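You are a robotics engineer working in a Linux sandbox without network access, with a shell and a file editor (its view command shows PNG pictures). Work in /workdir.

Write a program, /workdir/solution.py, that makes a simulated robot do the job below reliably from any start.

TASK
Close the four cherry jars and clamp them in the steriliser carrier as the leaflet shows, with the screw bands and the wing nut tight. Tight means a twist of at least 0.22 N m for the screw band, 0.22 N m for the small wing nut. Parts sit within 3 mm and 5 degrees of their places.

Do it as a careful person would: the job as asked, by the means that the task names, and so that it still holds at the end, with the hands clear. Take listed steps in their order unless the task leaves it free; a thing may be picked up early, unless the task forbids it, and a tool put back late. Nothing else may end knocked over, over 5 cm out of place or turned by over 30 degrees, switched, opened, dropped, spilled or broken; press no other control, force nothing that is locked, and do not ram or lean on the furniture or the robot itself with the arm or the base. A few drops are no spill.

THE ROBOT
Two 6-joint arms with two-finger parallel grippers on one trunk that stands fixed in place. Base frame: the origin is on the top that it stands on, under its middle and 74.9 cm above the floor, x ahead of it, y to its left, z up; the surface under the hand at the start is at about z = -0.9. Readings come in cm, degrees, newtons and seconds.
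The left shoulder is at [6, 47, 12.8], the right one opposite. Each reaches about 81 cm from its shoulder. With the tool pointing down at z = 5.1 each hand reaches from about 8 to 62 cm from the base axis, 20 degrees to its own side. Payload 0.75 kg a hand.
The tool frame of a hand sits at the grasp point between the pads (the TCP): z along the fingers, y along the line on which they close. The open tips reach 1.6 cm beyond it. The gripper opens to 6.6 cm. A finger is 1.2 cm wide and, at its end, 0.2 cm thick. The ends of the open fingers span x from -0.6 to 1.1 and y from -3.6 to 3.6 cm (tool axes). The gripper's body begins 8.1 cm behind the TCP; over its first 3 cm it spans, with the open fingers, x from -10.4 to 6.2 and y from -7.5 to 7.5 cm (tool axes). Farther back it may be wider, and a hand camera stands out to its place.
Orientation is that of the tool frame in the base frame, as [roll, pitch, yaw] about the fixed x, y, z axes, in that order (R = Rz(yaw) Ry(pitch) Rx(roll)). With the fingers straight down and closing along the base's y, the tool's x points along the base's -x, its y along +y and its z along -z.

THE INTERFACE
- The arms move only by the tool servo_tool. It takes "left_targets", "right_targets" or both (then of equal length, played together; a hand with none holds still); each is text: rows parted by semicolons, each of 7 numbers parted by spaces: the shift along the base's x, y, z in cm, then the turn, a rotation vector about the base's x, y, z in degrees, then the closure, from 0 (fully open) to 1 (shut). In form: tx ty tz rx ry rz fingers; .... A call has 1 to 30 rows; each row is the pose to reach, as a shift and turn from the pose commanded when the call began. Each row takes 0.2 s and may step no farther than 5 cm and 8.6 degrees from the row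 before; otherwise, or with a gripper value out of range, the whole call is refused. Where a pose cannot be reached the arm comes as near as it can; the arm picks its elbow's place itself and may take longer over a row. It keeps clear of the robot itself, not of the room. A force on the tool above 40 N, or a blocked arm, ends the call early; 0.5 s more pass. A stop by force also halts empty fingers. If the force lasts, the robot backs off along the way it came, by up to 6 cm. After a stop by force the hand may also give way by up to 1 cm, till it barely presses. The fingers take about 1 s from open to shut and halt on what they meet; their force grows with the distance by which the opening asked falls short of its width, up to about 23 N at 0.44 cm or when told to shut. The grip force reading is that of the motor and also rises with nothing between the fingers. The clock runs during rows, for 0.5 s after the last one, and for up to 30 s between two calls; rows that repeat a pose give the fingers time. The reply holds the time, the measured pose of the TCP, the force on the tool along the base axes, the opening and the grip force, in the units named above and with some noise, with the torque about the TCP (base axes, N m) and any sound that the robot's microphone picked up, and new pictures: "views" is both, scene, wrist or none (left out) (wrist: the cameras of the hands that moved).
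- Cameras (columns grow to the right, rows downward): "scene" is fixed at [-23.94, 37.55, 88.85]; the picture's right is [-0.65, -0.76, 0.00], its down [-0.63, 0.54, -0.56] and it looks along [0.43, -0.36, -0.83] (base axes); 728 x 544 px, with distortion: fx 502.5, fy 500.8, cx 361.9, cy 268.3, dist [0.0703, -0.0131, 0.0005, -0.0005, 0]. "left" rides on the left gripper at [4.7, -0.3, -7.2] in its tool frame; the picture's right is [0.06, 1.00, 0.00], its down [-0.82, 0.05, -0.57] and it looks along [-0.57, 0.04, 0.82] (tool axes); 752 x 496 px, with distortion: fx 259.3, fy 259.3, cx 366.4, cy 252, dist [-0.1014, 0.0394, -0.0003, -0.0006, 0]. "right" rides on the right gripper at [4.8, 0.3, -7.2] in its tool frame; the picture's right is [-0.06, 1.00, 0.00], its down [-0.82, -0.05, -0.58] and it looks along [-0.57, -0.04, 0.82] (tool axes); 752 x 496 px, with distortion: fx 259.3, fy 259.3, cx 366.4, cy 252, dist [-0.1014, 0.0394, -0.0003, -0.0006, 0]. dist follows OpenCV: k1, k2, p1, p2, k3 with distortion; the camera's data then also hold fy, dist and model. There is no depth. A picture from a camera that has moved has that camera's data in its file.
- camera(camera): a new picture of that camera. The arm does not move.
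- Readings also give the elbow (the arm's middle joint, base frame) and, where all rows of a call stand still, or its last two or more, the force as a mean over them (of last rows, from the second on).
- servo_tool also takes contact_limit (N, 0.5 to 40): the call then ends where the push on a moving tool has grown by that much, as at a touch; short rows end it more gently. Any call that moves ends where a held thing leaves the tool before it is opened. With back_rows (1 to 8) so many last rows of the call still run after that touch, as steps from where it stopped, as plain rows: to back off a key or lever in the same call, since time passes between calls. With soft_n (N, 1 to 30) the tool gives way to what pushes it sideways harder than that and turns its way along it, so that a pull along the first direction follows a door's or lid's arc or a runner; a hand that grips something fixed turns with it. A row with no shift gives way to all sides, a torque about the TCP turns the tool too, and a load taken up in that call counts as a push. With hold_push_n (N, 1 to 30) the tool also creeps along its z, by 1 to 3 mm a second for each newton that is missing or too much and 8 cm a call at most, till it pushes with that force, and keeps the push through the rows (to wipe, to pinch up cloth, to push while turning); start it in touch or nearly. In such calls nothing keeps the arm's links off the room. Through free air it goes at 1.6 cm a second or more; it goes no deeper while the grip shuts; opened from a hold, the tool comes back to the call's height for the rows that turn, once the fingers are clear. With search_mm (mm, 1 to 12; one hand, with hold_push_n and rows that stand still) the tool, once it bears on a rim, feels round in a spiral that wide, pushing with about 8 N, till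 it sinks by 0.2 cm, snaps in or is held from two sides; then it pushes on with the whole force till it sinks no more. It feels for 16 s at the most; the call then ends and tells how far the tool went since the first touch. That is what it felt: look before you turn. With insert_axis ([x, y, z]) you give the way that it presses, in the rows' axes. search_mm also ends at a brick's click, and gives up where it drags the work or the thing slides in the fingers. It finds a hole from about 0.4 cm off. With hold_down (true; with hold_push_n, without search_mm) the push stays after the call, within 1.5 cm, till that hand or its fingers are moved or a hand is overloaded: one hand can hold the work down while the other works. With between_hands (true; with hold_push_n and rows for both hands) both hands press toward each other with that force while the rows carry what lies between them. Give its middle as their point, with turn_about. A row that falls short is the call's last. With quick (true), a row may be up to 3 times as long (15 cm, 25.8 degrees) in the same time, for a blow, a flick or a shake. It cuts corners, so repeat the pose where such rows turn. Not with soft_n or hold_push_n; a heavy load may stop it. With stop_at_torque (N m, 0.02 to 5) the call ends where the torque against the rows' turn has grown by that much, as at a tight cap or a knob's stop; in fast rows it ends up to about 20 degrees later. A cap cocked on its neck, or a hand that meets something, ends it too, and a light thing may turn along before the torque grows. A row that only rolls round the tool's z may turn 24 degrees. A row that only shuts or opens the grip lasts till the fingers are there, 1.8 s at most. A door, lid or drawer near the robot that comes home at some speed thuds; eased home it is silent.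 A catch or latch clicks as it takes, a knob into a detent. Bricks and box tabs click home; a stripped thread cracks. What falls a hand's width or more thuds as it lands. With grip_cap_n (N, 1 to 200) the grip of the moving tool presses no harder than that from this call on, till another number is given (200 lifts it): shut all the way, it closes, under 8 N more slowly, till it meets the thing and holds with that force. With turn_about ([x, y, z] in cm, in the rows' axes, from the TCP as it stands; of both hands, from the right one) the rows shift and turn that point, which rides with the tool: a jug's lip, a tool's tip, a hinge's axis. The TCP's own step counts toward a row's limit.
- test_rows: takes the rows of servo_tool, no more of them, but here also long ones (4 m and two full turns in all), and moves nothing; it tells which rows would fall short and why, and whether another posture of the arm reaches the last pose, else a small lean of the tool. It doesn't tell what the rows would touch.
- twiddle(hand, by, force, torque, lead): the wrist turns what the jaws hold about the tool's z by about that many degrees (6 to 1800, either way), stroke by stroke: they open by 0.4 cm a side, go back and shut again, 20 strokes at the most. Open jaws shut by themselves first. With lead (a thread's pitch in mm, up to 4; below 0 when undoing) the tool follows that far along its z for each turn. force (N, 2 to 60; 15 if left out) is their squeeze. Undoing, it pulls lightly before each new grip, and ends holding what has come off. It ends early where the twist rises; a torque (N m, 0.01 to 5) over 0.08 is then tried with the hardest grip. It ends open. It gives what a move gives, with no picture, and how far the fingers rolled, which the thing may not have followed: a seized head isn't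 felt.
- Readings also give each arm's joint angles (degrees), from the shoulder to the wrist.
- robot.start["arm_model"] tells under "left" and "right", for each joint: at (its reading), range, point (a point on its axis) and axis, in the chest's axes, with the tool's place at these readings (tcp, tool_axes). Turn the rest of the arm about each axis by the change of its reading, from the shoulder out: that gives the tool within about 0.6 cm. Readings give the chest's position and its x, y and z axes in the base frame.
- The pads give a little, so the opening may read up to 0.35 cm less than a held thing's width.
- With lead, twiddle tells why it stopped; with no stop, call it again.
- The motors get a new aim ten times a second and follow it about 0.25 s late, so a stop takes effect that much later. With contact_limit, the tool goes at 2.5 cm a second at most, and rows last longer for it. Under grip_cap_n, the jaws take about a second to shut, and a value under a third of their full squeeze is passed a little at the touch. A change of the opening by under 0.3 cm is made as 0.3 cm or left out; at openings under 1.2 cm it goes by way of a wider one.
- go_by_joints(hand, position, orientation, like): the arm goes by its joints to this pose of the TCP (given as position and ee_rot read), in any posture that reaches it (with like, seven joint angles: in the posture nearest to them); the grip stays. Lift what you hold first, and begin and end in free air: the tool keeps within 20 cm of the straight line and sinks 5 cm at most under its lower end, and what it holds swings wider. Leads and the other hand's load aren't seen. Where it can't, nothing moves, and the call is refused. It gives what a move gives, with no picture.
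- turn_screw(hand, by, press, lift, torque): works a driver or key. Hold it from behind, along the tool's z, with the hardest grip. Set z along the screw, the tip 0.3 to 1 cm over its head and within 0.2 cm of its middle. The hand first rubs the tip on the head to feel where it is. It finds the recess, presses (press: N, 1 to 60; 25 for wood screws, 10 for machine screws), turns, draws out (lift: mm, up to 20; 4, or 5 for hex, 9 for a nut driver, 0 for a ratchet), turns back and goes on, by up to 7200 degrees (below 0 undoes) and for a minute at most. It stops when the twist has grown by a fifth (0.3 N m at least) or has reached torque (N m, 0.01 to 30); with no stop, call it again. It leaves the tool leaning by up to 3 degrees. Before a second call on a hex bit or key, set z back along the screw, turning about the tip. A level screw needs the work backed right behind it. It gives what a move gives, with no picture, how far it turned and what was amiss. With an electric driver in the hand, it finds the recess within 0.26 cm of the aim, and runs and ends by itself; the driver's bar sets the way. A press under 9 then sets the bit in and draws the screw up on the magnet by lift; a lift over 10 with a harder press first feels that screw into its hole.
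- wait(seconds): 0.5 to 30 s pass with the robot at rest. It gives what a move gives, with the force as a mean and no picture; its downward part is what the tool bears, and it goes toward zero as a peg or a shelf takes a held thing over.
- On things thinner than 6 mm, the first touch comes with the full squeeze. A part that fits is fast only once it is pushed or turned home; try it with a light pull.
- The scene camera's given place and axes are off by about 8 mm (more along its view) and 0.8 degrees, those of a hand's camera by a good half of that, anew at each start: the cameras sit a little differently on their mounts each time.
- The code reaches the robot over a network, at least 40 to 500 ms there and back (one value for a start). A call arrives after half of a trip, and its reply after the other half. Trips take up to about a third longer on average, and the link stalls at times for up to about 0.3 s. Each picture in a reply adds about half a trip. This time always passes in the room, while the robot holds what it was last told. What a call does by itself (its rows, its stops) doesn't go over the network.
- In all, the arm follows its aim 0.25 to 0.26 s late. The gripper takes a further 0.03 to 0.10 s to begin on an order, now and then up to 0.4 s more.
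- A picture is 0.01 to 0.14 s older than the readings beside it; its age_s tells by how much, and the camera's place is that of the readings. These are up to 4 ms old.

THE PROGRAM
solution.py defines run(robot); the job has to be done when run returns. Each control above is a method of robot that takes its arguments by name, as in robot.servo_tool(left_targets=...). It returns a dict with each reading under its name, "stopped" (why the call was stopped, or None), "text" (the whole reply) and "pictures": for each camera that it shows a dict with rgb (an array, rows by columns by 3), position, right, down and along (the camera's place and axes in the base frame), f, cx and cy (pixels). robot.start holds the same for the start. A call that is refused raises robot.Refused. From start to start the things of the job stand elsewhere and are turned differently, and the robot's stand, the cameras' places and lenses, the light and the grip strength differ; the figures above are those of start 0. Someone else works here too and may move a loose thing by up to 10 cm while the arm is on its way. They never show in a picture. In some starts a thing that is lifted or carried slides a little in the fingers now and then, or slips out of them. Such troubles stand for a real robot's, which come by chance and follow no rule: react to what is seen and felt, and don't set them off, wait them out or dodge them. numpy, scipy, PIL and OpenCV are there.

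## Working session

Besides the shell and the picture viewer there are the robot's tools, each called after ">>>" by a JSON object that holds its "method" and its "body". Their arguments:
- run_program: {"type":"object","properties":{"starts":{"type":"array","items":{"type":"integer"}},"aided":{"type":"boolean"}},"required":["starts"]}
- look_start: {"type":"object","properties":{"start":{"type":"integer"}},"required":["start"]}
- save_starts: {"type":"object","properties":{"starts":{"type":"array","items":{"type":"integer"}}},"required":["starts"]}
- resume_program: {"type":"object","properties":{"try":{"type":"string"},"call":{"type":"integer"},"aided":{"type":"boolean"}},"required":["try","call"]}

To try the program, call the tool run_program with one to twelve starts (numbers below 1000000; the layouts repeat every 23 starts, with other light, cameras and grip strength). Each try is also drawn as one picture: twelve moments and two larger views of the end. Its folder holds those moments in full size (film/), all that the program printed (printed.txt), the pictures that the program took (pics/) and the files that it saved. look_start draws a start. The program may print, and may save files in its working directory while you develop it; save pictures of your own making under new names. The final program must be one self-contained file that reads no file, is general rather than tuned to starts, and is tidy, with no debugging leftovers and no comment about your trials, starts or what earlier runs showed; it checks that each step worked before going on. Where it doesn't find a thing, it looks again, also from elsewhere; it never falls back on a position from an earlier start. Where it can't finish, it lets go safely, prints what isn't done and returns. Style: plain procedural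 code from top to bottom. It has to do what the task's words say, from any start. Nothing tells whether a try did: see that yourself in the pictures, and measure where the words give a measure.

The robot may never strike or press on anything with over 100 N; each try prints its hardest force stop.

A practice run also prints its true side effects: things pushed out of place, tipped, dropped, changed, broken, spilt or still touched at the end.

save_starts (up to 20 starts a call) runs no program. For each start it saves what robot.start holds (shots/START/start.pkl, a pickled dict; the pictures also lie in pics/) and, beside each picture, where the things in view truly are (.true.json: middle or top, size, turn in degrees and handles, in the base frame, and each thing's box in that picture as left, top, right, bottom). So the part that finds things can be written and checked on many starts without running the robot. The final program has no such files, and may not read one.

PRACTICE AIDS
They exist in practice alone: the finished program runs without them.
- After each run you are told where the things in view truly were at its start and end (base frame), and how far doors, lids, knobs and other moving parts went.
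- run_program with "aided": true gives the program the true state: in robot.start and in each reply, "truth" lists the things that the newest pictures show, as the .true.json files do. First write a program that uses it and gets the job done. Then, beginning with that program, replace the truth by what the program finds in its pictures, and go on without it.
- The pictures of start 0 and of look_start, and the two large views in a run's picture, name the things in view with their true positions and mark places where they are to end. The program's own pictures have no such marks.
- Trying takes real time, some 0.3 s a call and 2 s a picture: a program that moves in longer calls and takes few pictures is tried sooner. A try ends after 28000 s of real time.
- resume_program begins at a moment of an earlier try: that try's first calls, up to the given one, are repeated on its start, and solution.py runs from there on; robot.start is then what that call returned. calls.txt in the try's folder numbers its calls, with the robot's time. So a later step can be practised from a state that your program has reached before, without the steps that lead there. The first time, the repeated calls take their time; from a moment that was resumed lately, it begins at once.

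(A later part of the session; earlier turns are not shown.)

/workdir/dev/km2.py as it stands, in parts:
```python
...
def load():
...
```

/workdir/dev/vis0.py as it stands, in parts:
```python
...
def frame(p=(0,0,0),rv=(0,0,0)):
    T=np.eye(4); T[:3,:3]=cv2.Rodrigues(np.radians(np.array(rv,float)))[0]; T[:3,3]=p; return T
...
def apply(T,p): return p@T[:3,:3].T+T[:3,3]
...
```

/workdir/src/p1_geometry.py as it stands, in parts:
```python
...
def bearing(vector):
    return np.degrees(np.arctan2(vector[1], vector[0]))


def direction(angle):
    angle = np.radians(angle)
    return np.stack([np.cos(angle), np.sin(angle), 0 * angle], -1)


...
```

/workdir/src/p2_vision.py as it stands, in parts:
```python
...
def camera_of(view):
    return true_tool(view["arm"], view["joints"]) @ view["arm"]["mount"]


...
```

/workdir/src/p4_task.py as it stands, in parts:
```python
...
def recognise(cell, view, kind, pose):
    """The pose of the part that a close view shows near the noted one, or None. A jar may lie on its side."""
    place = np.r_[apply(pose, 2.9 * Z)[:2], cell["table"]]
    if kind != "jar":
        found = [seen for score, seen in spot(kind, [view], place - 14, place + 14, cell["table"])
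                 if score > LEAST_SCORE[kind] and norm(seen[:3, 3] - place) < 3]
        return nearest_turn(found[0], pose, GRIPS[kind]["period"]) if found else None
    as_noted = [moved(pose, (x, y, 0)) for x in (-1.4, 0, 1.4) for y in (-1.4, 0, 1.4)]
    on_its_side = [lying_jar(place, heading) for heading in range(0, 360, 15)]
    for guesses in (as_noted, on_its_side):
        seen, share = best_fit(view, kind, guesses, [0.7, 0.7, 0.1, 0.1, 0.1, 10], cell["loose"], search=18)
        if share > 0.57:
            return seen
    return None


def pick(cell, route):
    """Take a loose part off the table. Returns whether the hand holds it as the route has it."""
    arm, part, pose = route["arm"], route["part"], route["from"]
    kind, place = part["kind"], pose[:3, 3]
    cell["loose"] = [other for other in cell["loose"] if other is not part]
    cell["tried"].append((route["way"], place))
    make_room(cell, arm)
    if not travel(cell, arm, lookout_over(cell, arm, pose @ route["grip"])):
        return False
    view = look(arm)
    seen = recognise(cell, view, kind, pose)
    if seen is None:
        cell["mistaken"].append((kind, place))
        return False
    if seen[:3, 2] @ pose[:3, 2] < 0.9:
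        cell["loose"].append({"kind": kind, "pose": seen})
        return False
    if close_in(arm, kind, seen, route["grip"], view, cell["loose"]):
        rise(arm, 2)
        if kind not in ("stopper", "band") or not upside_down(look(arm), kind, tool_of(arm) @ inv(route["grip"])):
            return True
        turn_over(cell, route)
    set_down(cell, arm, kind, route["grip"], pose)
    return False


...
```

```bash
cd /workdir; cat src/p2_vision.py
```

```text
# ---------------------------------------------------------------- the parts

# A finger's outline in the tool frame, with y counted from its pad.
FINGER = np.array([[-0.25, 0, 1.6], [0.8, 0, 1.6], [0.8, 0.2, 1.6], [1.9, 2.2, -3.4],
                   [2.15, 4.3, -4.0], [1.5, 4.3, -8.0], [-2.2, 0, -8.0]])
WELLS = [(4.2, 4.2), (-4.2, 4.2), (-4.2, -4.2), (4.2, -4.2)]


def spokes(corners, count):
    """The lines along a chain of corners, repeated evenly round z."""
    chains = [apply(frame(rotation=Z * 360 * k / count), corners) for k in range(count)]
    return [line for chain in chains for line in zip(chain, chain[1:])]


# Each shape stands on its foot. Its edges are rings (x, y, radius, z, side that shows: 1 near,
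# -1 far, 0 both), walls (radius, z from, z to) and lines; its solids are tubes (x, y, inner and
# outer radius, z from, z to). It is sought by its edges at one level, by its tone, or by both.
SHAPES = {
    "carrier": {
        "rings": [(0, 0, 9.725, 0.7, 0)] + [(x, y, r, 2.38, side) for x, y in WELLS for r, side in ((2.885, -1), (3.195, 1))],
        "walls": [(0.4, 3, 12.3)], "lines": [],
        "solids": [(0, 0, 0, 9.7, 0, 0.68), (0, 0, 0, 0.39, 0, 12.5)] + [(x, y, 2.89, 3.19, 0, 2.38) for x, y in WELLS],
        "level": 2.38, "yaws": range(0, 90, 4), "tone": "pale"},
    "jar": {
        "rings": [(0, 0, 2.8, 0.1, 1), (0, 0, 2.48, 5.66, 0), (0, 0, 2.15, 6.0, -1), (0, 0, 2.16, 7.2, 0), (0, 0, 2.5, 7.2, 0)],
        "walls": [(2.8, 0.5, 5.2)], "lines": [],
        "solids": [(0, 0, 0, 2.78, 0, 5.5), (0, 0, 2.2, 2.48, 7.1, 7.2)],
        "level": 3.0, "yaws": [0], "tone": "red"},
    "stopper": {
        "rings": [(0, 0, 2.49, 1.18, -1), (0, 0, 2.49, 1.0, 1), (0, 0, 2.49, 0.8, 1), (0, 0, 1.66, 1.93, 0)],
        "walls": [], "lines": [],
        "solids": [(0, 0, 0, 2.48, 0.8, 1.18), (0, 0, 0, 1.6, 0, 1.9)],
        "level": 1.15, "yaws": [0], "tone": "pale"},
    "band": {
        "rings": [(0, 0, 2.9, 1.65, -1), (0, 0, 1.9, 1.65, 0), (0, 0, 2.9, 0, 1), (0, 0, 2.72, 0, -1)],
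        "walls": [(2.9, 0.1, 1.5)], "lines": [],
        "solids": [(0, 0, 1.91, 2.89, 1.5, 1.65), (0, 0, 2.75, 2.89, 0, 1.65)],
        "level": 1.65, "yaws": [0], "tone": None},
    "cross": {
        "rings": [(0, 0, 1.205, 2.2, 0), (0, 0, 0.445, 2.2, 0)], "walls": [],
        "lines": spokes([(1.2, 1.08, 0.35), (7.2, 1.08, 0.35), (7.2, -1.08, 0.35), (1.2, -1.08, 0.35)], 4),
        "solids": [(0, 0, 0, 1.19, 0, 2.2)] + [(*direction(a)[:2] * r, 0, 1.06, 0, 0.34)
                                               for a in (0, 90, 180, 270) for r in (1.7, 2.8, 3.9, 5.0, 6.1)],
        "level": 0.35, "yaws": range(0, 90, 4), "tone": "pale"},
    "nut": {
        "rings": [(0, 0, 0.905, 1.4, -1), (0, 0, 0.905, 0, 1), (0, 0, 0.425, 1.4, 0)], "walls": [(0.905, 0.1, 1.4)],
        "lines": [line for y in (-0.26, 0.26) for line in spokes([(1.0, y, 1.33), (2.3, y, 1.75)], 2)],
        "solids": [(0, 0, 0, 0.89, 0, 1.4)] + [(x, 0, 0, 0.25, 0.3, 1.3) for x in (-2.4, -2, -1.6, -1.2, 1.2, 1.6, 2, 2.4)],
        "level": 1.3, "yaws": range(0, 180, 10), "tone": "dark"},
    "leaflet": {
        "rings": [], "walls": [], "lines": spokes([(0, -20, 0), (0, 20, 0)], 1),
        "solids": [(x, y, 0, r, 0, top) for y in np.linspace(-20, 20, 21)
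                   for x, r, top in ((1.2, 1.3, 5), (3.2, 1.5, 10), (5.2, 1.7, 17), (8.5, 2.5, 27), (15, 5, 27))],
        "level": 0.0, "yaws": range(-24, 25, 2), "tone": "pale"},
}


def edges_of(kind, eye):
    """Points and tangents along the edges of a shape, as an eye in the shape's frame sees them."""
    shape = SHAPES[kind]
    points, tangents, lines = [], [], list(shape["lines"])
    for x, y, radius, z, side in shape["rings"]:
        outward = direction(np.linspace(0, 360, int(24 + 12 * radius), endpoint=False))
        ring = outward * radius + (x, y, z)
        shows = ((eye - ring) * outward).sum(1) * side >= 0
        points.append(ring[shows])
        tangents.append(np.cross(Z, outward[shows]))
    for radius, low, high in shape["walls"]:
        if norm(eye[:2]) > radius:
            for side in (-1, 1):
                foot = radius * direction(bearing(eye) + side * np.degrees(np.arccos(radius / norm(eye[:2]))))
                lines.append((foot + low * Z, foot + high * Z))
    for start, end in lines:
        run = np.linspace(start, end, int(norm(end - start) / 0.25) + 3)[1:-1]
        points.append(run)
        tangents.append(np.tile((end - start) / norm(end - start), (len(run), 1)))
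    return np.vstack(points), np.vstack(tangents)


def hidden(points, eye, parts):
    """Which points are covered, for that eye, by the solids of the parts."""
    covered = np.zeros(len(points), bool)
    for part in parts:
        inward = inv(part["pose"])
        sight = apply(inward, eye) - apply(inward, points) + 1e-9
        start = apply(inward, points) + 0.08 * sight / norm(sight, axis=1, keepdims=True)
        for x, y, inner, outer, low, high in SHAPES[part["kind"]]["solids"]:
            enter, leave = np.clip(np.sort((np.array([[low], [high]]) - start[:, 2]) / sight[:, 2], axis=0), 0, 1)
            offset, across = start[:, :2] - (x, y), sight[:, :2]
            closest = np.clip(-(offset * across).sum(1) / (across ** 2).sum(1), enter, leave)
            radii = norm(offset + np.array([enter, closest, leave])[..., None] * across, axis=2)
            covered |= (leave > enter) & (radii[1] < outer) & (radii.max(0) > inner)
    return covered


# ---------------------------------------------------------------- measuring in pictures

def make_view(arm, reply):
    picture = reply["pictures"][arm["hand"]]
    return {"arm": arm, "lens": {key: picture[key] for key in ("f", "fy", "cx", "cy", "dist")},
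            "image": cv2.GaussianBlur(picture["rgb"].astype(np.float32), (0, 0), 0.6),
            "joints": inverse(arm["hand"], read_tool(reply, arm["hand"])),
            "opening": reply[arm["hand"] + "_grip_width"]}


def camera_of(view):
    return true_tool(view["arm"], view["joints"]) @ view["arm"]["mount"]


def project(view, camera, points):
    lens = view["lens"]
    local = apply(inv(camera), points)
    depth = np.maximum(local[..., 2], 0.05)
    x, y = local[..., 0] / depth, local[..., 1] / depth
    k1, k2, p1, p2, k3 = lens["dist"]
    r2 = np.minimum(x * x + y * y, 4.5)
    scale = 1 + r2 * (k1 + r2 * (k2 + r2 * k3))
    return np.stack([lens["cx"] + lens["f"] * (x * scale + 2 * p1 * x * y + p2 * (r2 + 2 * x * x)),
                     lens["cy"] + lens["fy"] * (y * scale + 2 * p2 * x * y + p1 * (r2 + 2 * y * y))], -1)


def sample(image, pixels, how=cv2.INTER_LINEAR):
    pixels = np.clip(pixels, -1e4, 1e4).astype(np.float32)
    return cv2.remap(image, pixels[..., 0], pixels[..., 1], how, borderMode=cv2.BORDER_REPLICATE)


def clear_of_fingers(view):
    """A mask of the pixels that show neither a finger nor the picture's border."""
    mask = np.zeros(view["image"].shape[:2], np.uint8)
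    mask[4:-4, 4:-4] = 1
    for side in (-1, 1):
        corners = (FINGER + Y * view["opening"] / 2) * (1, side, 1)
        outline = np.vstack([np.linspace(a, b, 6) for a, b in zip(corners, np.roll(corners, -1, 0))])
        polygon = [np.clip(project(view, view["arm"]["mount"], outline), -1e4, 1e4).round().astype(np.int32)]
        cv2.fillPoly(mask, polygon, 0)
        cv2.polylines(mask, polygon, True, 0, 9)
    return mask


def visible_edges(view, parts, others=()):
    """The parts' edge points that show in a view, with their pixels and the edges' normals there."""
    camera = camera_of(view)
    points, ahead = [], []
    for part in parts:
        edge, tangents = edges_of(part["kind"], apply(inv(part["pose"]), camera[:3, 3]))
        points.append(apply(part["pose"], edge))
        ahead.append(apply(part["pose"], edge + 0.01 * tangents))
    points = np.vstack(points)
    pixels = project(view, camera, points)
    normals = (project(view, camera, np.vstack(ahead)) - pixels)[:, ::-1] * (1, -1)
    normals /= norm(normals, axis=1, keepdims=True) + 1e-12
    shows = sample(clear_of_fingers(view), pixels[None], cv2.INTER_NEAREST)[0] > 0
    shows &= ~hidden(points, camera[:3, 3], [*parts, *others])
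    return points[shows], pixels[shows], normals[shows]


def seek_edges(view, pixels, normals, reach):
    """How far along each normal the likeliest edge lies, in pixels, and how clear it is (0 to 1)."""
    steps = np.arange(-reach - 1.5, reach + 1.51, 0.5)
    line = pixels[:, None] + steps[:, None] * normals[:, None]
    along = normals[:, None, ::-1] * (1, -1)
    profile = np.mean([sample(view["image"], line + k * along, cv2.INTER_CUBIC) for k in (-1.5, 0, 1.5)], 0)
    slope = np.sqrt(((profile[:, 2:] - profile[:, :-2]) ** 2).mean(2))
    before, here, after, steps = slope[:, :-2], slope[:, 1:-1], slope[:, 2:], steps[2:-2]
    peak = (here >= before) & (here > after) & (here > 2.0)
    best = np.arange(len(pixels)), (peak * np.sqrt(here) * np.exp(-1.4 * (steps / reach) ** 2)).argmax(1)
    fine = 0.25 * (before - after)[best] / np.minimum((before + after - 2 * here)[best], -1e-6)
    return (steps[best[1]] + fine) * peak[best], np.minimum(here[best] / 10, 1) * peak[best]


def best_shift(view, pixels, normals, search):
    """The shift of the whole outline, in pixels, that lays it on the most edges."""
    shifts = np.mgrid[-search:search + 1, -search:search + 1].reshape(2, -1).T
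    across, along = (sample(cv2.Scharr(view["image"], -1, *order) / 32, shifts[:, None] + pixels)
                     for order in ((1, 0), (0, 1)))
    slope = ((across + 1j * along) * (normals @ (1, -1j))[:, None])
    match = (slope ** 2).real.mean(2) / ((abs(slope) ** 2).mean(2) + 3.0 ** 2)
    return shifts[(match.mean(1) - 0.1 * (norm(shifts, axis=1) / search) ** 2).argmax()]


def fit(view, parts, spread, others=(), search=12, reaches=(5, 4, 3, 2, 2), axes=np.eye(3)):
    """Move the parts as one onto their edges in a view.

    spread tells how far off the first part may be, in three shifts and turns along the axes. Returns
    that part's pose, the share of the edges that was found, and the fit's information matrix.
    """
    start = parts[0]["pose"]
    pose, camera = start, camera_of(view)
    axes = np.kron(np.eye(2), axes)
    prior = axes @ np.diag(np.asarray(spread, float) ** -2) @ axes.T
    for turn, reach in enumerate(reaches):
        placed = [dict(part, pose=pose @ inv(start) @ part["pose"]) for part in parts]
        points, pixels, normals = visible_edges(view, placed, others)
        if len(points) < 12:
            return start, 0.0, prior
        if turn == 0:
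            offsets, clarity = normals @ best_shift(view, pixels, normals, search), 0.05
        else:
            offsets, clarity = seek_edges(view, pixels, normals, reach)
        rates = ((project(view, camera, points[:, None] + 0.01 * np.eye(3)) - pixels[:, None]) * normals[:, None]).sum(2) / 0.01
        rates = np.c_[rates, np.radians(np.cross(points - pose[:3, 3], rates))]
        step = np.zeros(6)
        for width in reach * np.array([1, 0.6, 0.4, 0.3, 0.25]):
            weighted = rates.T * clarity / (1 + ((offsets - rates @ step) / width) ** 2)
            information = weighted @ rates + prior
            step = np.linalg.solve(information, weighted @ offsets - prior @ difference(pose, start))
        pose = moved(pose, step[:3], step[3:])
    return pose, np.mean((clarity > 0.3) & (abs(offsets - rates @ step) < 1)), information


def best_fit(view, kind, guesses, spread, others=(), favour=0.0, **options):
    """The pose and share of the best fit of one part from several guesses, the first of them favoured."""
    fits = [fit(view, [{"kind": kind, "pose": guess}], spread, others, **options)[:2] for guess in guesses]
    best = max(fits, key=lambda result: result[1])
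    return best if best[1] > fits[0][1] + favour else fits[0]


def fit_seated(view, kind, pose, others):
    """The pose and share of a part that should be at that pose; the nut may be turned, a stopper or band cocked."""
    guesses = [pose @ frame(rotation=Z * yaw) for yaw in (range(0, 180, 10) if kind == "nut" else [0])]
    flat = best_fit(view, kind, guesses, [0.2, 0.2, 0.2, 1, 1, 5], others)
    if kind not in ("stopper", "band") or flat[1] > 0.8:
        return flat
    guesses = [pose @ frame(direction(way) * 0.015 * slant, direction(way + 90) * slant)
               for slant in (12, 22, 32) for way in range(0, 360, 45)]
    cocked = best_fit(view, kind, guesses, [0.3, 0.3, 0.3, 4, 4, 5], others)
    return cocked if cocked[1] > flat[1] + 0.02 else flat


# ---------------------------------------------------------------- finding parts on the table

CELL = 0.2


def table_map(views, low, high, height):
    """The views seen from straight above at one height: a grid, its edge directions and its tones."""
    xs, ys = np.meshgrid(np.arange(low[0], high[0], CELL), np.arange(low[1], high[1], CELL))
    grid = np.stack([xs, ys, np.full_like(xs, height)], -1)
    total, sums = np.full(xs.shape, 0.06), 0
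    for view in views:
        camera = camera_of(view)
        pixels = project(view, camera, grid)
        shows = cv2.erode(sample(clear_of_fingers(view), pixels, cv2.INTER_NEAREST), np.ones((3, 3)))
        weight = shows * ((camera[2, 3] - height) / norm(grid - camera[:3, 3], axis=2)) ** 4
        flat = np.log(cv2.GaussianBlur(sample(view["image"], pixels), (0, 0), 0.7) + 10)
        slope = (cv2.Scharr(flat, -1, 1, 0) + 1j * cv2.Scharr(flat, -1, 0, 1)) / 32
        edge = (slope ** 2).mean(2) / ((abs(slope) ** 2).mean(2) + 0.035 ** 2)
        red, green, blue = np.moveaxis(flat - view["arm"]["wood"], 2, 0)
        pale = np.clip((blue - red - 0.1) / 0.2, 0, 1)
        crimson = np.clip((red - green - 0.1) / 0.2, 0, 1)
        dark = np.clip((-red - 0.1) / 0.5, 0, 1) * np.clip((blue - red) / 0.2, 0, 1)
        sums = sums + weight * np.array([edge, pale, crimson, dark])
        total += weight
    return grid, dict(zip(("edge", "pale", "red", "dark"), sums / total))


def spot(kind, views, low, high, table):
    """Likely poses of a kind of part on the table between two corners, as (score, pose), best first."""
    shape = SHAPES[kind]
    grid, maps = table_map(views, low, high, table + shape["level"])
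    sides = [edges_of(kind, 1e3 * (Z + 0.1 * side * X)) for side in (-1, 1)]
    points, tangents = np.concatenate(sides, axis=1)
    level = abs(points[:, 2] - shape["level"]) < 0.5
    level &= abs(tangents[:, 2]) < 0.5
    half = int((abs(points[:, :2]).max() + 2.4) / CELL)
    cells = np.dstack(np.meshgrid(*[np.arange(-half, half + 1) * CELL] * 2))
    yaws = np.array(shape["yaws"])
    scores = []
    for yaw in yaws:
        turn = frame(rotation=Z * yaw)
        outline, body = np.zeros(cells.shape[:2], complex), np.zeros(cells.shape[:2], np.uint8)
        column, row, _ = (apply(turn, points[level]) / CELL + half).round().astype(int).T
        np.add.at(outline, (row, column), -(apply(turn, tangents[level]) @ (1, 1j, 0)) ** 2 / max(level.sum(), 1))
        for x, y, inner, outer, _, _ in shape["solids"]:
            radius = norm(cells - apply(turn, (x, y, 0))[:2], axis=2)
            body |= (radius >= inner) & (radius <= outer)
        gap = cv2.distanceTransform(1 - body, cv2.DIST_L2, 3) * CELL
        around = (gap > 0.6) & (gap < 2.3)
        patterns = {"edge": outline, shape["tone"]: body / body.sum() - around / around.sum()}
        cues = [correlate(maps[name], pattern, "same", "fft").real for name, pattern in patterns.items() if name and pattern.any()]
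        scores.append(np.maximum(cues, 0).prod(0) ** (1 / len(cues)))
    score, yaw = np.max(scores, 0), yaws[np.argmax(scores, 0)]
    peaks = np.argwhere((score >= cv2.dilate(score, np.ones((35, 35)))) & (score > 0.1))
    found = [(score[r, c], frame((*grid[r, c, :2], table), Z * yaw[r, c])) for r, c in peaks]
    return sorted(found, key=lambda entry: -entry[0])


def colours_round(view, pose, radii, height):
    """The colours, as logarithms, on level rings round a part's axis."""
    rings = direction(np.arange(0, 360, 10))[:, None] * np.array(radii)[:, None] + height * Z
    return np.log(sample(view["image"], project(view, camera_of(view), apply(pose, rings))) + 10)


def has_its_colour(view, kind, pose):
    """Whether a jar shows red, and no cherries show where a stopper or a band has closed it."""
    colours = colours_round(view, pose, (0.5, 1.0, 1.4), SHAPES[kind]["level"]) - view["arm"]["wood"]
    return kind in ("cross", "nut") or (np.percentile(colours @ (1, -1, 0), 85) > 0.2) == (kind == "jar")


def turned_over(kind, pose):
    """The pose of a part that stands on its head in the same place."""
    return pose @ frame(Z * max(solid[5] for solid in SHAPES[kind]["solids"]), X * 180)


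def upside_down(view, kind, pose):
    """Whether a stopper shows its orange rubber ring, or a band its hole at the bottom."""
    if kind == "stopper":
        rim, middle = np.median(colours_round(view, pose, (2.3, 1.0), 1.25) @ (1, 0, -1), 0)
        return rim > middle + 0.4
    upright, inverted = (fit(view, [{"kind": kind, "pose": guess}], [0.2, 0.2, 0.2, 0.5, 0.5, 0.5])[1]
                         for guess in (pose, turned_over(kind, pose)))
    return inverted > upright - 0.1


# ---------------------------------------------------------------- calibration on the empty carrier

# How far off an arm may be: its six joint zeros, the pose of its base and that of its camera.
ARM_SPREAD = np.array([0.8, 0.3, 0.3, 3.0, 1.5, 2.5, 0.4, 0.4, 0.15, 0.35, 0.35, 0.3, 0.3, 0.3, 0.8, 0.35, 0.3, 0.45])


def note_wood(arm, views):
    """Remember the colour of the table as this arm's camera shows it."""
    arm["wood"] = np.log(np.median([view["image"][:200:4, ::4] for view in views], (0, 1, 2)) + 10)


def set_errors(arm, errors):
    shoulder = frame(SHOULDER[arm["hand"]])
    arm["errors"], arm["offsets"] = errors, errors[:6]
    arm["base"] = shoulder @ frame(errors[6:9], errors[9:12]) @ inv(shoulder)
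    arm["mount"] = arm["given mount"] @ frame(errors[12:15], errors[15:])


def solve_errors(arms, sightings, carrier):
    """Set the arms' errors so that all sightings agree on one level carrier, and return its pose."""
    def misfit(values):
        for arm, errors in zip(arms, values[4:].reshape(-1, 18)):
            set_errors(arm, errors * ARM_SPREAD)
        pose = moved(carrier, values[:3], Z * values[3])
        return np.concatenate([values[4:]] + [root @ difference(camera @ inv(camera_of(view)) @ pose, seen)
                                              for view, camera, seen, root in sightings])

    start = np.concatenate([np.zeros(4)] + [arm["errors"] / ARM_SPREAD for arm in arms])
    values = least_squares(misfit, start, loss="soft_l1", f_scale=3, max_nfev=12).x
    misfit(values)
    return moved(carrier, values[:3], Z * values[3])


def sight_carrier(view, guesses, reaches):
    """Fit the empty carrier in a view from the first guess that works, or return None."""
    for guess in guesses:
        part = {"kind": "carrier", "pose": guess}
        pose, share, information = fit(view, [part], [2, 2, 2, 4, 4, 10], reaches=reaches)
        if share > 0.7 and len(visible_edges(view, [dict(part, pose=pose)])[0]) > 130:
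            blurred = inv(inv(information) + np.diag([0.02] * 3 + [0.06] * 3) ** 2)
            return view, camera_of(view), pose, np.linalg.cholesky(blurred).T
    return None


def nearest_turn(pose, like, period):
    """The pose turned about its z by whole periods to come nearest to another."""
    return pose @ frame(rotation=Z * period * round(difference(like, pose)[5] / period))


def calibrate(arms, views, carrier):
    """Work out the errors of both arms from views of the carrier. Returns its pose, or None."""
    for arm in arms:
        sightings = []
        for view in [view for view in views if view["arm"] is arm and view.get("aimed")] * 2:
            if any(view is sighting[0] for sighting in sightings):
                continue
            centre = carrier[:3, 3]
            guesses = (nearest_turn(pose, carrier, 90) for rise in (0, 1.2, -1.2, 2.4, -2.4)
                       for _, pose in spot("carrier", [view], centre - 18, centre + 18, centre[2] + rise)[:1])
            if sighting := sight_carrier(view, guesses, (10, 10, 8, 6, 4, 3, 2)):
                sightings.append(sighting)
                carrier = solve_errors([arm], sightings, carrier)
        arm["carrier"] = carrier
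    for _ in range(2):
        sightings = [sighting for view in views if (sighting := sight_carrier(view, [view["arm"]["carrier"]], (4, 4, 3, 2)))]
        if any(sum(view["arm"] is arm for view, *_ in sightings) < 4 or abs(arm["errors"] / ARM_SPREAD).max() > 6 for arm in arms):
            return None
        carrier = solve_errors(arms, sightings, carrier)
        for arm in arms:
            arm["carrier"] = carrier
    return carrier
```

```bash
cd /workdir; cat src/p3_motion.py; cat dev/harness.py; cat dev/off.py
```

```text
# ---------------------------------------------------------------- moving an arm

SAG = np.array([0, 0.7, 0.6, 0, 0.1, 0])                # how far each joint rests beyond its command
SLACK = np.array([0.2, 0.5, 0.42, 0.1, 0.13, 0.25])     # how far friction lets each joint trail
STIFFNESS = np.array([43, 265, 227, 78, 37, 10.4])      # N m per radian
LOWEST = np.array([-170, -80, 18, -100, 8, -170])
HIGHEST = np.array([170, 78, 153, 100, 123, 170])
ROLL = np.eye(6)[5]


def new_arm(robot, hand):
    joints = inverse(hand, read_tool(robot.start, hand))
    arm = {"robot": robot, "hand": hand, "reply": robot.start, "given mount": read_mount(robot.start, hand),
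           "joints": joints, "aim": joints, "command": joints - SAG, "closure": 0.0, "slack": SLACK, "way": np.zeros(6)}
    set_errors(arm, np.zeros(18))
    return arm


def reading(arm, name):
    return arm["reply"][arm["hand"] + "_" + name]


def tool_of(arm):
    return true_tool(arm, arm["joints"])


def rows_text(rows):
    return "; ".join(" ".join(f"{value:.4f}" for value in row) for row in rows)


def play(arm, aims, **options):
    """Send the joints through these aims, one to a row, and note whether something halted them."""
    hand, sag = arm["hand"], arm["aim"] - arm["command"]
    for first in range(0, len(aims), 30):
        batch, origin = aims[first:first + 30], forward(hand, arm["command"])
        rows = [[*difference(forward(hand, aim - sag), origin), arm["closure"]] for aim in batch]
        reply = arm["robot"].servo_tool(**{hand + "_targets": rows_text(rows)}, **options)
        arm["way"] = arm["way"] * (batch[-1] == arm["aim"])
        arm.update(reply=reply, joints=inverse(hand, read_tool(reply, hand)), aim=batch[-1], command=batch[-1] - sag)
        arm["halted"] = bool(reply["stopped"]) or any("out of reach" in key for key in reply)
        if arm["halted"]:
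            print(f"The {hand} arm halted:", reply["stopped"] or "its goal is out of reach")
            arm.update(aim=arm["joints"], command=arm["joints"] - SAG)
            return


def head_for(arm, aim):
    """Take the joints' aim straight to another, in as few rows as may be."""
    play(arm, np.linspace(arm["aim"], aim, int(abs(aim - arm["aim"]) @ (2, 2, 1, 1, 1, 1) / 8) + 2)[1:])


def look(arm):
    play(arm, [arm["aim"]], views="wrist")
    return make_view(arm, arm["reply"])


def relax(arm):
    head_for(arm, arm["joints"] + np.clip(arm["aim"] - arm["joints"], -SLACK / 2, SLACK / 2))


def shut(arm):
    arm["closure"] = 1
    relax(arm)
    play(arm, [arm["aim"]] * 2)


def let_go(arm):
    relax(arm)
    arm["closure"] = 0
    play(arm, [arm["aim"]] * 2)


def move(arm, goals, pace=4.5):
    """Go through joint goals at pace cm a row, leading each joint by what friction takes off."""
    aims, here = [arm["aim"]], arm["joints"]
    for goal in goals:
        way = np.clip((goal - here) / 0.05, -1, 1)
        count = int(abs(goal - here).max() / 0.5) + 1
        aims += list(np.linspace(here, goal, count + 1) + arm["slack"] * way)
        here = goal
    poses = [forward(arm["hand"], aim - arm["aim"] + arm["command"]) for aim in aims]
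    rows, last = [], poses[0]
    for aim, pose, following in zip(aims[1:], poses[1:], poses[2:]):
        step = difference(following, last)
        if norm(step[:3]) > pace or norm(step[3:]) > 8.2:
            rows.append(aim)
            last = pose
    play(arm, rows + [aims[-1]] * 2)
    arm["way"] = way


def move_freely(arm, goals, pace=4.5):
    """Move through free air, and learn the joints' friction and sag from where they come to rest."""
    before, last_way = ([arm["joints"]] + goals)[-2], arm["way"]
    move(arm, goals, pace)
    if arm["halted"]:
        return
    way = arm["way"]
    overshoot = np.clip((arm["joints"] - goals[-1]) * way, -1, 1) * (way * last_way < -0.9) * (len(goals) == 1)
    slack = arm["slack"] = np.clip(arm["slack"] - 0.12 * overshoot, 0.4 * SLACK, 1.8 * SLACK)
    lag = np.clip(arm["aim"] - arm["joints"], -slack, slack)
    went = (arm["joints"] - before) * way > 0.3
    arm["aim"] = arm["joints"] + np.where(went, 0.3 * lag + 0.7 * slack * way, lag)


def wrist_nudge(arm, point, shift):
    """The change of the wrist's joints alone that shifts a point of the tool sideways."""
    tool = tool_of(arm)
    wrist = tool @ frame(-HAND * Z)
    turn = np.degrees(np.cross(Z, shift)) / (apply(tool, point)[2] - wrist[2, 3])
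    return joints_for(arm, moved(wrist, turn=turn) @ frame(HAND * Z)) - arm["joints"]


def settle(arm, goal, point=ZERO, sideways=0.1, upright=0.15):
    """Bring a point of the tool to where the goal pose puts it. Returns whether it got near."""
    for attempt in range(9):
        miss = apply(goal, point) - apply(tool_of(arm), point)
        askew = norm(difference(goal, tool_of(arm))[3:]) > 1.0
        if askew or norm(miss[:2]) > 0.3 or abs(miss[2]) > upright * (1 + attempt / 8):
            move_freely(arm, [joints_for(arm, goal)], pace=1.5)
        elif norm(miss[:2]) > sideways * (1 + attempt / 8):
            move_freely(arm, [arm["joints"] + wrist_nudge(arm, point, miss)])
        else:
            return True
        if arm["halted"]:
            return False
    return norm(apply(goal, point) - apply(tool_of(arm), point)) < 0.4


def pressing(arm, force):
    """The aim with which the tool, where it stands, bears down with that force."""
    heights = [forward(arm["hand"], arm["joints"] + step)[2, 3] for step in np.vstack([np.zeros(6), 0.01 * np.eye(6)])]
    give = np.degrees(-force * (np.array(heights[1:]) - heights[0]) / np.radians(0.01) / 100 / STIFFNESS)
    return arm["joints"] + give + arm["slack"] * np.sign(give) * (abs(give) > 0.02 * force)


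def elbow_sticks_out(arm, joints):
    """Whether the elbow stands so far out beside the robot that it could meet a wall."""
    swing, shoulder = np.radians(joints[:2])
    return SIDE[arm["hand"]] * UPPER_ARM * np.sin(shoulder) * np.sin(swing) > 8.3


def reachable(arm, pose):
    """Whether a pose is within the joints' ranges, and clear of the arm's base, the mast and any wall beside."""
    joints, shoulder = joints_for(arm, pose), SHOULDER[arm["hand"]]
    body = apply(pose, [(x, y, -9) for x in (-4.3, 0, 3.6) for y in (-7.5, -3.7, 0, 3.7, 7.5)]) - shoulder
    links = np.linspace(shoulder, apply(pose, -HAND * Z)) - MAST
    return bool(np.all(joints > LOWEST) and np.all(joints < HIGHEST) and not elbow_sticks_out(arm, joints)
                and norm(body[:, :2], axis=1).min() > 11 and norm(links[:, :2], axis=1).min() > 5
                and abs(links[-1, 1]) < 56 and abs(apply(pose, HAND_POINTS)[:, 1]).max() < 61)


def within_reach(arm, pose):
    """The joints for a pose, with the hand leant or shifted outward as far as the arm's reach and elbow demand."""
    outward = direction(bearing(pose[:3, 3] - SHOULDER[arm["hand"]]))
    for _ in range(60):
        joints = joints_for(arm, pose)
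        stretched, cramped = joints[2] < LOWEST[2], joints[1] < 0 and elbow_sticks_out(arm, joints)
        if not (stretched or cramped):
            break
        pose = moved(pose, 0.25 * outward * cramped, np.cross(outward, Z) * stretched)
    return np.clip(joints, LOWEST, HIGHEST)


# ---------------------------------------------------------------- keeping clear

# The robot's mast and arm bases as posts: x, y, radius, height over the table.
ROBOT_POSTS = [(0, 0, 5.8, 4), (0, 0, 4.5, 13), (*MAST[:2], 3.5, 100), (6, 47, 8, 20), (6, -47, 8, 20)]


def hand_points():
    """Points on the open hand: fingers, camera and body."""
    points = []
    for share in np.linspace(0, 1, 9):
        z, back, front, thick = np.array([1.6, -0.3, 0.8, 0.25]) + share * np.array([-5.0, -1.2, 1.1, 2.0])
        points += [(x, side * y, z) for x in np.linspace(back, front, 4) for y in (2.7, 3.3 + thick) for side in (-1, 1)]
    points += [(x, side * y, -3.7) for x in np.linspace(-1.8, 2.2, 5) for y in np.linspace(3, 7.6, 6) for side in (-1, 1)]
    points += [(x, y, -6.0) for x in (3, 4, 5, 6, 7) for y in (-2.2, -1.1, 0, 1.1, 2.2)]
    points += [(x, y, -8.1) for x in np.linspace(-5, 6.2, 7) for y in np.linspace(-7.5, 7.5, 9)]
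    points += [(x, y, -8.1) for x in (-10.4, -8.5, -6.7) for y in np.linspace(-4, 4, 5)]
    return np.array(points)


HAND_POINTS = hand_points()


def assembly(cell):
    """The carrier and what has been put into it."""
    return [{"kind": "carrier", "pose": cell["carrier"]}] + [
        {"kind": part["kind"], "pose": cell["carrier"] @ part["seat"]} for part in cell["placed"]]


def posts_of(cell, apart_from=None):
    """Everything that stands on the table as upright posts, but for those on one upright axis."""
    posts = [(x, y, radius, top + cell["table"]) for x, y, radius, top in ROBOT_POSTS]
    for part in cell["loose"] + (assembly(cell) if "carrier" in cell else []):
        for x, y, _, radius, _, top in SHAPES[part["kind"]]["solids"]:
            x, y, top = apply(part["pose"], (x, y, top))
            if apart_from is None or norm(apart_from[:2] - (x, y)) > 1:
                posts.append((x, y, radius, top))
    return np.array(posts)


def clearance(tool, posts):
    points = apply(tool, HAND_POINTS)[:, None]
    beside, above = norm(points[..., :2] - posts[:, :2], axis=2) - posts[:, 2], points[..., 2] - posts[:, 3]
    return np.maximum(beside, above).min()


def upright_path(arm, pose, start, end):
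    return [within_reach(arm, moved(pose, Z * (height - pose[2, 3])))
            for height in np.linspace(start, end, int(abs(end - start) / 2) + 2)]


def travel(cell, arm, goal, hanging=1.6):
    """Rise, cross over with what hangs under the tool clear of the rod, and come down on the goal."""
    height, here = cell["table"] + 14.8 + hanging, tool_of(arm)
    up = upright_path(arm, here, here[2, 3], max(height, here[2, 3]))
    down = upright_path(arm, goal, max(height, goal[2, 3]), goal[2, 3])
    posts, shares, crossings = posts_of(cell), np.linspace(0, 1, 13)[1:-1], []
    for rolled in (shares, np.clip(2 * shares - 1, 0, 1), np.clip(2 * shares, 0, 1), np.clip(3 * shares - 1, 0, 1)):
        poses = [true_tool(arm, up[-1] + (down[0] - up[-1]) * ([share] * 5 + [roll])) for share, roll in zip(shares, rolled)]
        crossings.append([moved(pose, Z * max(height - pose[2, 3], 0)) for pose in poses])
    crossing = max(crossings, key=lambda poses: min(2, *(clearance(pose, posts) for pose in poses)))
    move_freely(arm, up[1:] + [within_reach(arm, pose) for pose in crossing] + down)
    return norm(difference(tool_of(arm), true_tool(arm, down[-1]))[:3]) < 2.5


def park(cell, arm):
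    side = SIDE[arm["hand"]]
    goal = tool_pose((28, 42 * side, 28), -50 * side)
    if norm(tool_of(arm)[:3, 3] - goal[:3, 3]) > 5:
        travel(cell, arm, goal)


def make_room(cell, arm):
    for other in cell["arms"]:
        if other is not arm:
            park(cell, other)


# ================= development harness =================
import pickle, sys, time, traceback, copy
np.set_printoptions(precision=2, suppress=True, linewidth=220, legacy='1.25')
DEV = dict(n=0, fits=[], truth={}, out=None, cell=None, clock=0, views={})
def say(*a): print(DEV['n'], 't%.0f' % DEV['clock'], *a, file=DEV['out'], flush=True)
def stack(): return '>'.join([f.name for f in traceback.extract_stack() if f.name in OWN and f.name not in ('run','fit_all','play','move','move_freely','fit','install','head_for','relax')][-3:])
def strip(arm): return {k: v for k, v in arm.items() if k not in ('robot', 'reply')}
class Tap:
    def __init__(s, r): s.r = r; s.start = r.start; s.Refused = r.Refused
    def test_rows(s, **k): DEV['n'] += 1; return s.r.test_rows(**k)
    def servo_tool(s, **k):
        r = s.r.servo_tool(**k); DEV['n'] += 1; DEV['clock'] = r['clock']; h = 'left' if 'left_targets' in k else 'right'; c = DEV['cell']
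        arm = [a for a in c['arms'] if a['hand'] == h][0]; q = inverse(h, read_tool(r, h)); T = true_tool(arm, q)
        C = DEV.setdefault('C', {}).setdefault(h, read_tool(s.start, h)); row = np.array(k[h + '_targets'].split(';')[-1].split(), float); C = DEV['C'][h] = moved(C, row[:3], row[3:6])
        DEV.setdefault('log', []).append((DEV['n'], h, stack(), q, inverse(h, C), np.r_[r[h + '_wrist_force'], r[h + '_wrist_torque']], row))
        ex = {a: b for a, b in r.items() if not any(x in a for x in ('position','ee_rot','wrist_','grip_width','finger_force','joint','elbow','chest','clock','text','pictures','truth','stopped','mean force','arm_model','so far'))}
        say('  .', h[0], stack(), k[h + '_targets'].count(';') + 1, T[:3, 3] - Z * c['table'], 'tl', np.degrees(T[:2, 2]).round(1), 'q5 %.1f' % q[5], 'F', r[h + '_wrist_force'], 'Tz', r[h + '_wrist_torque'][2], 'w', r[h + '_grip_width'], r[h + '_finger_force'], r['stopped'] or '', ex or '')
        if r['stopped'] and 'torque' not in r['stopped'] or ex: say('!!', stack(), r['stopped'], ex)
        if r['pictures']: DEV['truth'] = r.get('truth', []); DEV['rgb'] = r['pictures'][h]['rgb']
        return r
OWN = {k for k, v in list(globals().items()) if getattr(v, '__code__', None) and v.__globals__ is globals()} - {'say', 'stack'}
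def tap(name, after):
    f = globals()[name]
    def g(*a, **k):
        t = time.process_time(); r = f(*a, **k); DEV['dt'] = time.process_time() - t; after(r, *a, **k); return r
    globals()[name] = g
def after_view(v, arm, reply):
    v['n'] = DEV['n']; v['truth'] = DEV['truth']
    DEV['views'][v['n']] = dict({k: x for k, x in v.items() if k not in ('image', 'arm')}, hand=arm['hand'], png=cv2.imencode('.png', DEV['rgb'])[1])
def after_fit(r, view, parts, spread, others=(), **k):
    if 'sight_carrier' in stack() or 'best_fit' in stack(): return
    kind = parts[0]['kind']; t = [t for t in view['truth'] if kind in t['name']]; s = ''
    if t:
        t = min(t, key=lambda t: norm(t['centre'] - r[0][:3, 3])); s = 'TRUE %s %s yaw %s tilt %s' % (t['centre'][:2], t['foot_top_z'][0], t['yaw'], t['tilt'])
    say(' fit', stack(), kind, r[0][:3, 3], 'yaw %.0f' % bearing(r[0][:, 0]), 'd', difference(r[0], parts[0]['pose']), 'share %.2f' % r[1], s)
    DEV['fits'].append(dict(n=view['n'], parts=copy.deepcopy(parts), spread=spread, others=copy.deepcopy(list(others)), k=k, pose=r[0], share=r[1], where=stack()))
def snapshot(cell):
    DEV.setdefault('cells', {})[DEV['n']] = copy.deepcopy(dict(cell, arms=[strip(a) for a in cell['arms']]))
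def after_route(r, cell, kind, seats):
    snapshot(cell); rt = r[2]
    say('ROUTE', kind, r[0]['pose'][:2, 3], 'merit %.2f' % rt['merit'], 'cpu %.1f' % DEV['dt'], *([rt['arm']['hand'], 'to', rt['to'][:2, 3], 'lean %.0f' % np.degrees(np.arccos(-rt['grip'][2, 2].clip(-1, 1)))] + [rt['arm']['slack']] if 'arm' in rt else []))
tap('play', lambda *a, **k: snapshot(DEV['cell'])); tap('move_freely', lambda *a, **k: snapshot(DEV['cell']))
tap('best_fit', lambda r, view, kind, guesses, spread, others=(), favour=0, **k: after_fit(r, view, [dict(kind=kind, pose=guesses[0])], spread, others, **k)); tap('sits_on', lambda r, kind, seen, seat: r or say('!! askew', stack(), difference(seen, seat))); tap('plan_righting', lambda r, cell, kind, pose: say('RIGHTING', kind, 'tilt %.0f' % tilt(pose), r and (r['way'], r['merit'], r['to'][:2, 3])))
tap('make_view', after_view); tap('fit', after_fit); tap('choose_route', after_route)
tap('list_parts', lambda r, cell, views: say('PARTS cpu %.1f' % DEV['dt'], [(p['kind'], *p['pose'][:2, 3].round(1).tolist()) for p in cell['loose']]))
tap('calibrate', lambda r, arms, *a: say('CAL cpu %.1f' % DEV['dt'], None if r is None else r[:3, 3], *[a['errors'].round(1) for a in arms]))
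for nm in ('pick', 'insert', 'lower', 'tighten', 'dab', 'run_down'): tap(nm, lambda r, *a, nm=nm, **k: say(nm.upper(), "%.2f" % r if isinstance(r, float) else r))
tap('inspect', lambda r, cell, arm, kind, seat, *a, **k: say('INSPECT', kind, None if r is None else (r[:3, 3], difference(r, seat))))
tap('settle', lambda r, *a, **k: r or say('!! settle failed', stack()))
real_run, real_bearings, real_fit_all = run, get_bearings, fit_all
def get_bearings(cell):
    DEV['cell'] = cell
    if not RESUME: return real_bearings(cell)
    cs = pickle.load(open('/workdir/runs/%s/dev.pkl' % RESUME[0], 'rb'))['cells']; old = cs[max(n for n in cs if n <= RESUME[1])]; DEV['n'] = RESUME[1]
    for a, b in zip(cell['arms'], old.pop('arms')): a.update({k: v for k, v in b.items() if RESUME[1] in cs or k not in ('aim', 'joints', 'closure', 'command')})
    cell.update(old)
def run(robot):
    DEV['out'] = open('trace.txt', 'w'); t = Tap(robot)
    if RESUME: t.start = dict(robot.start, pictures=pickle.load(open('/workdir/shots/0/start.pkl', 'rb'))['pictures'])
    try: real_run(t)
    except BaseException: say(traceback.format_exc()); print(traceback.format_exc()[-600:])
    finally:
        snapshot(DEV['cell']); pickle.dump({k: DEV[k] for k in ('fits', 'views', 'cells', 'log')}, open('dev.pkl', 'wb'))
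import pickle,sys,time
from mont import mont
for f in ('p1_geometry','p2_vision'): exec(open(f'/workdir/src/{f}.py').read())
np.set_printoptions(precision=2,suppress=True,linewidth=220,legacy='1.25')
KIND={'small cherry jar':'jar','glass stopper':'stopper','hold-down cross':'cross','screw band':'band','small wing nut':'nut','steriliser carrier':'carrier','leaflet':'leaflet'}
def loadrun(st,run='012'):
    L=pickle.load(open(f'/workdir/runs/{run}_start{st}/log.pkl','rb')); B=pickle.load(open(f'/workdir/dev/ba_012_start{st}.pkl','rb'))
    parts=[dict(kind=KIND[t['name']],pose=frame([*t['centre'][:2],B['z0']],Z*t['yaw'])) for t in B['th']]
    return L,parts,B['z0']
def overlay(view,parts,others=(),z=3,pad=15,size=None,col=(0,255,0)):
    _,uv,_=visible_edges(view,parts,others); im=view['image'][...,::-1].astype(np.uint8)
    if not len(uv): return np.zeros((10,10,3),np.uint8)
    lo,hi=uv.min(0)-pad,uv.max(0)+pad
    if size: z=size/(hi-lo).max(); c=(lo+hi)/2; lo=c-size/z/2; hi=c+size/z/2
    im=cv2.warpAffine(im,np.array([[z,0,-lo[0]*z],[0,z,-lo[1]*z]]),tuple(((hi-lo)*z).round().astype(int)),flags=cv2.INTER_CUBIC)
    for u in uv: cv2.circle(im,tuple(((u-lo)*z*16).astype(int)),14,col,-1,cv2.LINE_AA,4)
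    return im
def geofit(kind,make,g,obs,keys,reaches=(5,4,3,3,2,2),sd=(.1,.1,.1,.2,.2,1)):
    """obs: list of (view,pose,others); returns refined g and poses"""
    poses=[o[1] for o in obs]; n=len(keys); g0=dict(g)
    for reach in reaches:
        H=np.zeros((n+6*len(obs),)*2); b=np.zeros(len(H)); R=[]
        for i,(v,P0,others) in enumerate(obs):
            P=poses[i]; cam=camera_of(v); eye=apply(inv(P),cam[:3,3]); SHAPES[kind].update(make(g))
            E,_=edges_of(kind,eye); W=apply(P,E); pts,uv,nn=visible_edges(v,[dict(kind=kind,pose=P)],others)
            s=slice(n+6*i,n+6*i+6); pr=np.diag(np.array(sd,float)**-2); H[s,s]+=pr; b[s]-=pr@difference(P,P0)
            if len(pts)<5: continue
            idx=[np.argmin(norm(W-p,axis=1)) for p in pts]; off,w=seek_edges(v,uv,nn,reach); w=w/(1+(off/(reach/3))**2)
            r=((project(v,cam,pts[:,None]+0.01*np.eye(3))-uv[:,None])*nn[:,None]).sum(2)/0.01
            Jm=np.zeros((len(pts),len(H))); Jm[:,s]=np.c_[r,np.radians(np.cross(pts-P[:3,3],r))]
            for j,k in enumerate(keys):
                for e in (1e-5,-1e-5):
                    SHAPES[kind].update(make({**g,k:g[k]+e})); E2,_=edges_of(kind,eye)
                    if len(E2)==len(E): Jm[:,j]=((apply(P,E2)-W)[idx]*r).sum(1)/e; break
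            H+=Jm.T*w@Jm; b+=Jm.T*w@off; R.append(off[w>0])
        H[:n,:n]+=np.eye(n)*10; b[:n]-=10*np.array([g[k]-g0[k] for k in keys]); x=np.linalg.solve(H,b)
        for j,k in enumerate(keys): g[k]+=x[j]
        poses=[moved(P,d[:3],d[3:]) for P,d in zip(poses,x[n:].reshape(-1,6))]
    SHAPES[kind].update(make(g)); print(kind,{k:round(float(v),3) for k,v in g.items()},'res',np.median(abs(np.concatenate(R))).round(2))
    return poses
def loaddev(name):
    D=pickle.load(open(f'/workdir/runs/{name}/dev.pkl','rb')); cell=D['cells'][max(D['cells'])]; A={a['hand']:a for a in cell['arms']}
    class Vs(dict):
        def __missing__(s,n):
            v=D['views'][n]; return dict(v,arm=A[v['hand']],image=cv2.GaussianBlur(cv2.imdecode(v['png'],1).astype(np.float32),(0,0),0.6))
    D['V']=Vs(); D['cell']=cell; return D
```

```bash
cd /workdir; python3 - <<'E'
p='src/p2_vision.py'; s=open(p).read()
s=s.replace('''        "level": 3.0, "yaws": [0], "tone": "red"},
''','''        "level": 3.0, "yaws": [0], "tone": "red"},
    "jar from behind": {
        "rings": [(0, 0, 2.8, 0.3, 1), (0, 0, 2.45, 0, 0), (0, 0, 2.48, 5.66, 0), (0, 0, 2.5, 7.2, -1)],
        "walls": [(2.8, 0.5, 5.2)] + [(2.5, 5.8, 7.2)] * 3, "lines": [],
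        "solids": [(0, 0, 0, 2.78, 0.3, 5.3), (0, 0, 0, 2.4, 0.02, 5.6)]},
''')
open(p,'w').write(s)
p='src/p4_task.py'; s=open(p).read()
old=s[s.index("    for guesses in (as_noted, on_its_side):"):s.index("def pick(")]
new='''    foot_first = [guess @ frame(Z * shift) for guess in on_its_side for shift in (-1, 0, 1)
                  if apply(inv(guess), camera_of(view)[:3, 3])[2] < 7]
    for shape, guesses, least in ((kind, as_noted, 0.57), (kind, on_its_side, 0.57), ("jar from behind", foot_first, 0.65)):
        seen, share = best_fit(view, shape, guesses, [0.7, 0.7, 0.1, 0.1, 0.1, 10], cell["loose"], search=18)
        if share > least:
            return seen
    return None


'''
s=s.replace(old,new); open(p,'w').write(s)
E
cat > dev/t75.py <<'E'
from off import *
import re,glob
for f in ("p3_motion","p4_task"): exec(open(f"/workdir/src/{f}.py").read())
from multiprocessing import Pool
S=pickle.load(open('/tmp/t73.pkl','rb'))
H={('049_start79',15.0):124,('050_start64',46.2):-55}
for s in S:
    if s['close'] and s['t']['tilt']>60 and (s['run'],s['t']['centre'][0]) not in H:
        l=[l for l in open(f"../runs/{s['run']}/trace.txt") if l.startswith(f"{s['n']} ") and 'RECOGNISE' in l][0]
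        b=bearing(np.array(re.findall(r'array\(\[(.*?)\]',l)[1].split(','),float)); H[s['run'],s['t']['centre'][0]]=max((s['t']['yaw']+90,s['t']['yaw']-90),key=lambda a:np.cos(np.radians(a-b)))
bf=best_fit; LOG=[]
def best_fit(*a,**k):
    r=bf(*a,**k); LOG.append(r); return r
def work(i):
    s=S[i]; v=dict(s['v'],image=cv2.GaussianBlur(cv2.imdecode(s['v']['png'],1).astype(np.float32),(0,0),0.6)); ly=s['t']['tilt']>60; h=H.get((s['run'],s['t']['centre'][0]),0) if ly else 0
    place=np.r_[s['t']['centre'][:2],s['table']]-0.7*direction(h)*ly+np.r_[np.random.default_rng(i).normal(0,.4,2),0]; LOG.clear()
    t=time.process_time(); r=recognise(dict(table=s['table'],loose=[]),v,'jar',frame(place))
    want=direction(h) if ly else Z
    return ly,s['close'],'none' if r is None else 'ok' if r[:3,2]@want>.95 else 'WRONG',len(LOG),[(round(x,2),round(p[:3,2]@want,1)) for p,x in LOG],round(time.process_time()-t,1),s['run'],s['n']
with Pool(2) as P: R=P.map(work,range(len(S)))
import collections; print(sorted(collections.Counter(r[:4] for r in R).items()))
for r in R:
    if r[2]!='ok' or (r[1] and r[3]==3): print(r)
E
cd dev; ls -la /tmp/t73.pkl; OMP_NUM_THREADS=1 timeout 550 python3 t75.py
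```

```text
-rw-r--r-- 1 agent agent 39607646 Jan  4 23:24 /tmp/t73.pkl
[((False, True, 'ok', 1), 28), ((True, False, 'WRONG', 1), 3), ((True, False, 'ok', 2), 10), ((True, False, 'ok', 3), 11), ((True, True, 'none', 3), 2), ((True, True, 'ok', 2), 21), ((True, True, 'ok', 3), 4)]
(True, True, 'ok', 3, [(0.44, 0.0), (0.52, 1.0), (0.74, 1.0)], 2.5, '049_start79', 302)
(True, True, 'none', 3, [(0.46, -0.0), (0.53, 1.0), (0.58, -1.0)], 2.4, '050_start79', 248)
(True, True, 'ok', 3, [(0.37, 0.0), (0.49, -1.0), (0.7, 1.0)], 2.5, '050_start79', 251)
(True, False, 'WRONG', 1, [(0.58, -0.0)], 0.3, '050_start67', 216)
(True, True, 'none', 3, [(0.43, 0.0), (0.51, -1.0), (0.5, -1.0)], 2.7, '050_start67', 224)
(True, True, 'ok', 3, [(0.44, 0.0), (0.44, 0.0), (0.71, 1.0)], 2.4, '050_start64', 121)
(True, False, 'WRONG', 1, [(0.57, 0.0)], 0.3, '050_start64', 144)
(True, True, 'ok', 3, [(0.45, 0.0), (0.49, 1.0), (0.69, 1.0)], 2.2, '050_start64', 148)
(True, False, 'WRONG', 1, [(0.59, -0.0)], 0.3, '050_start64', 223)
```

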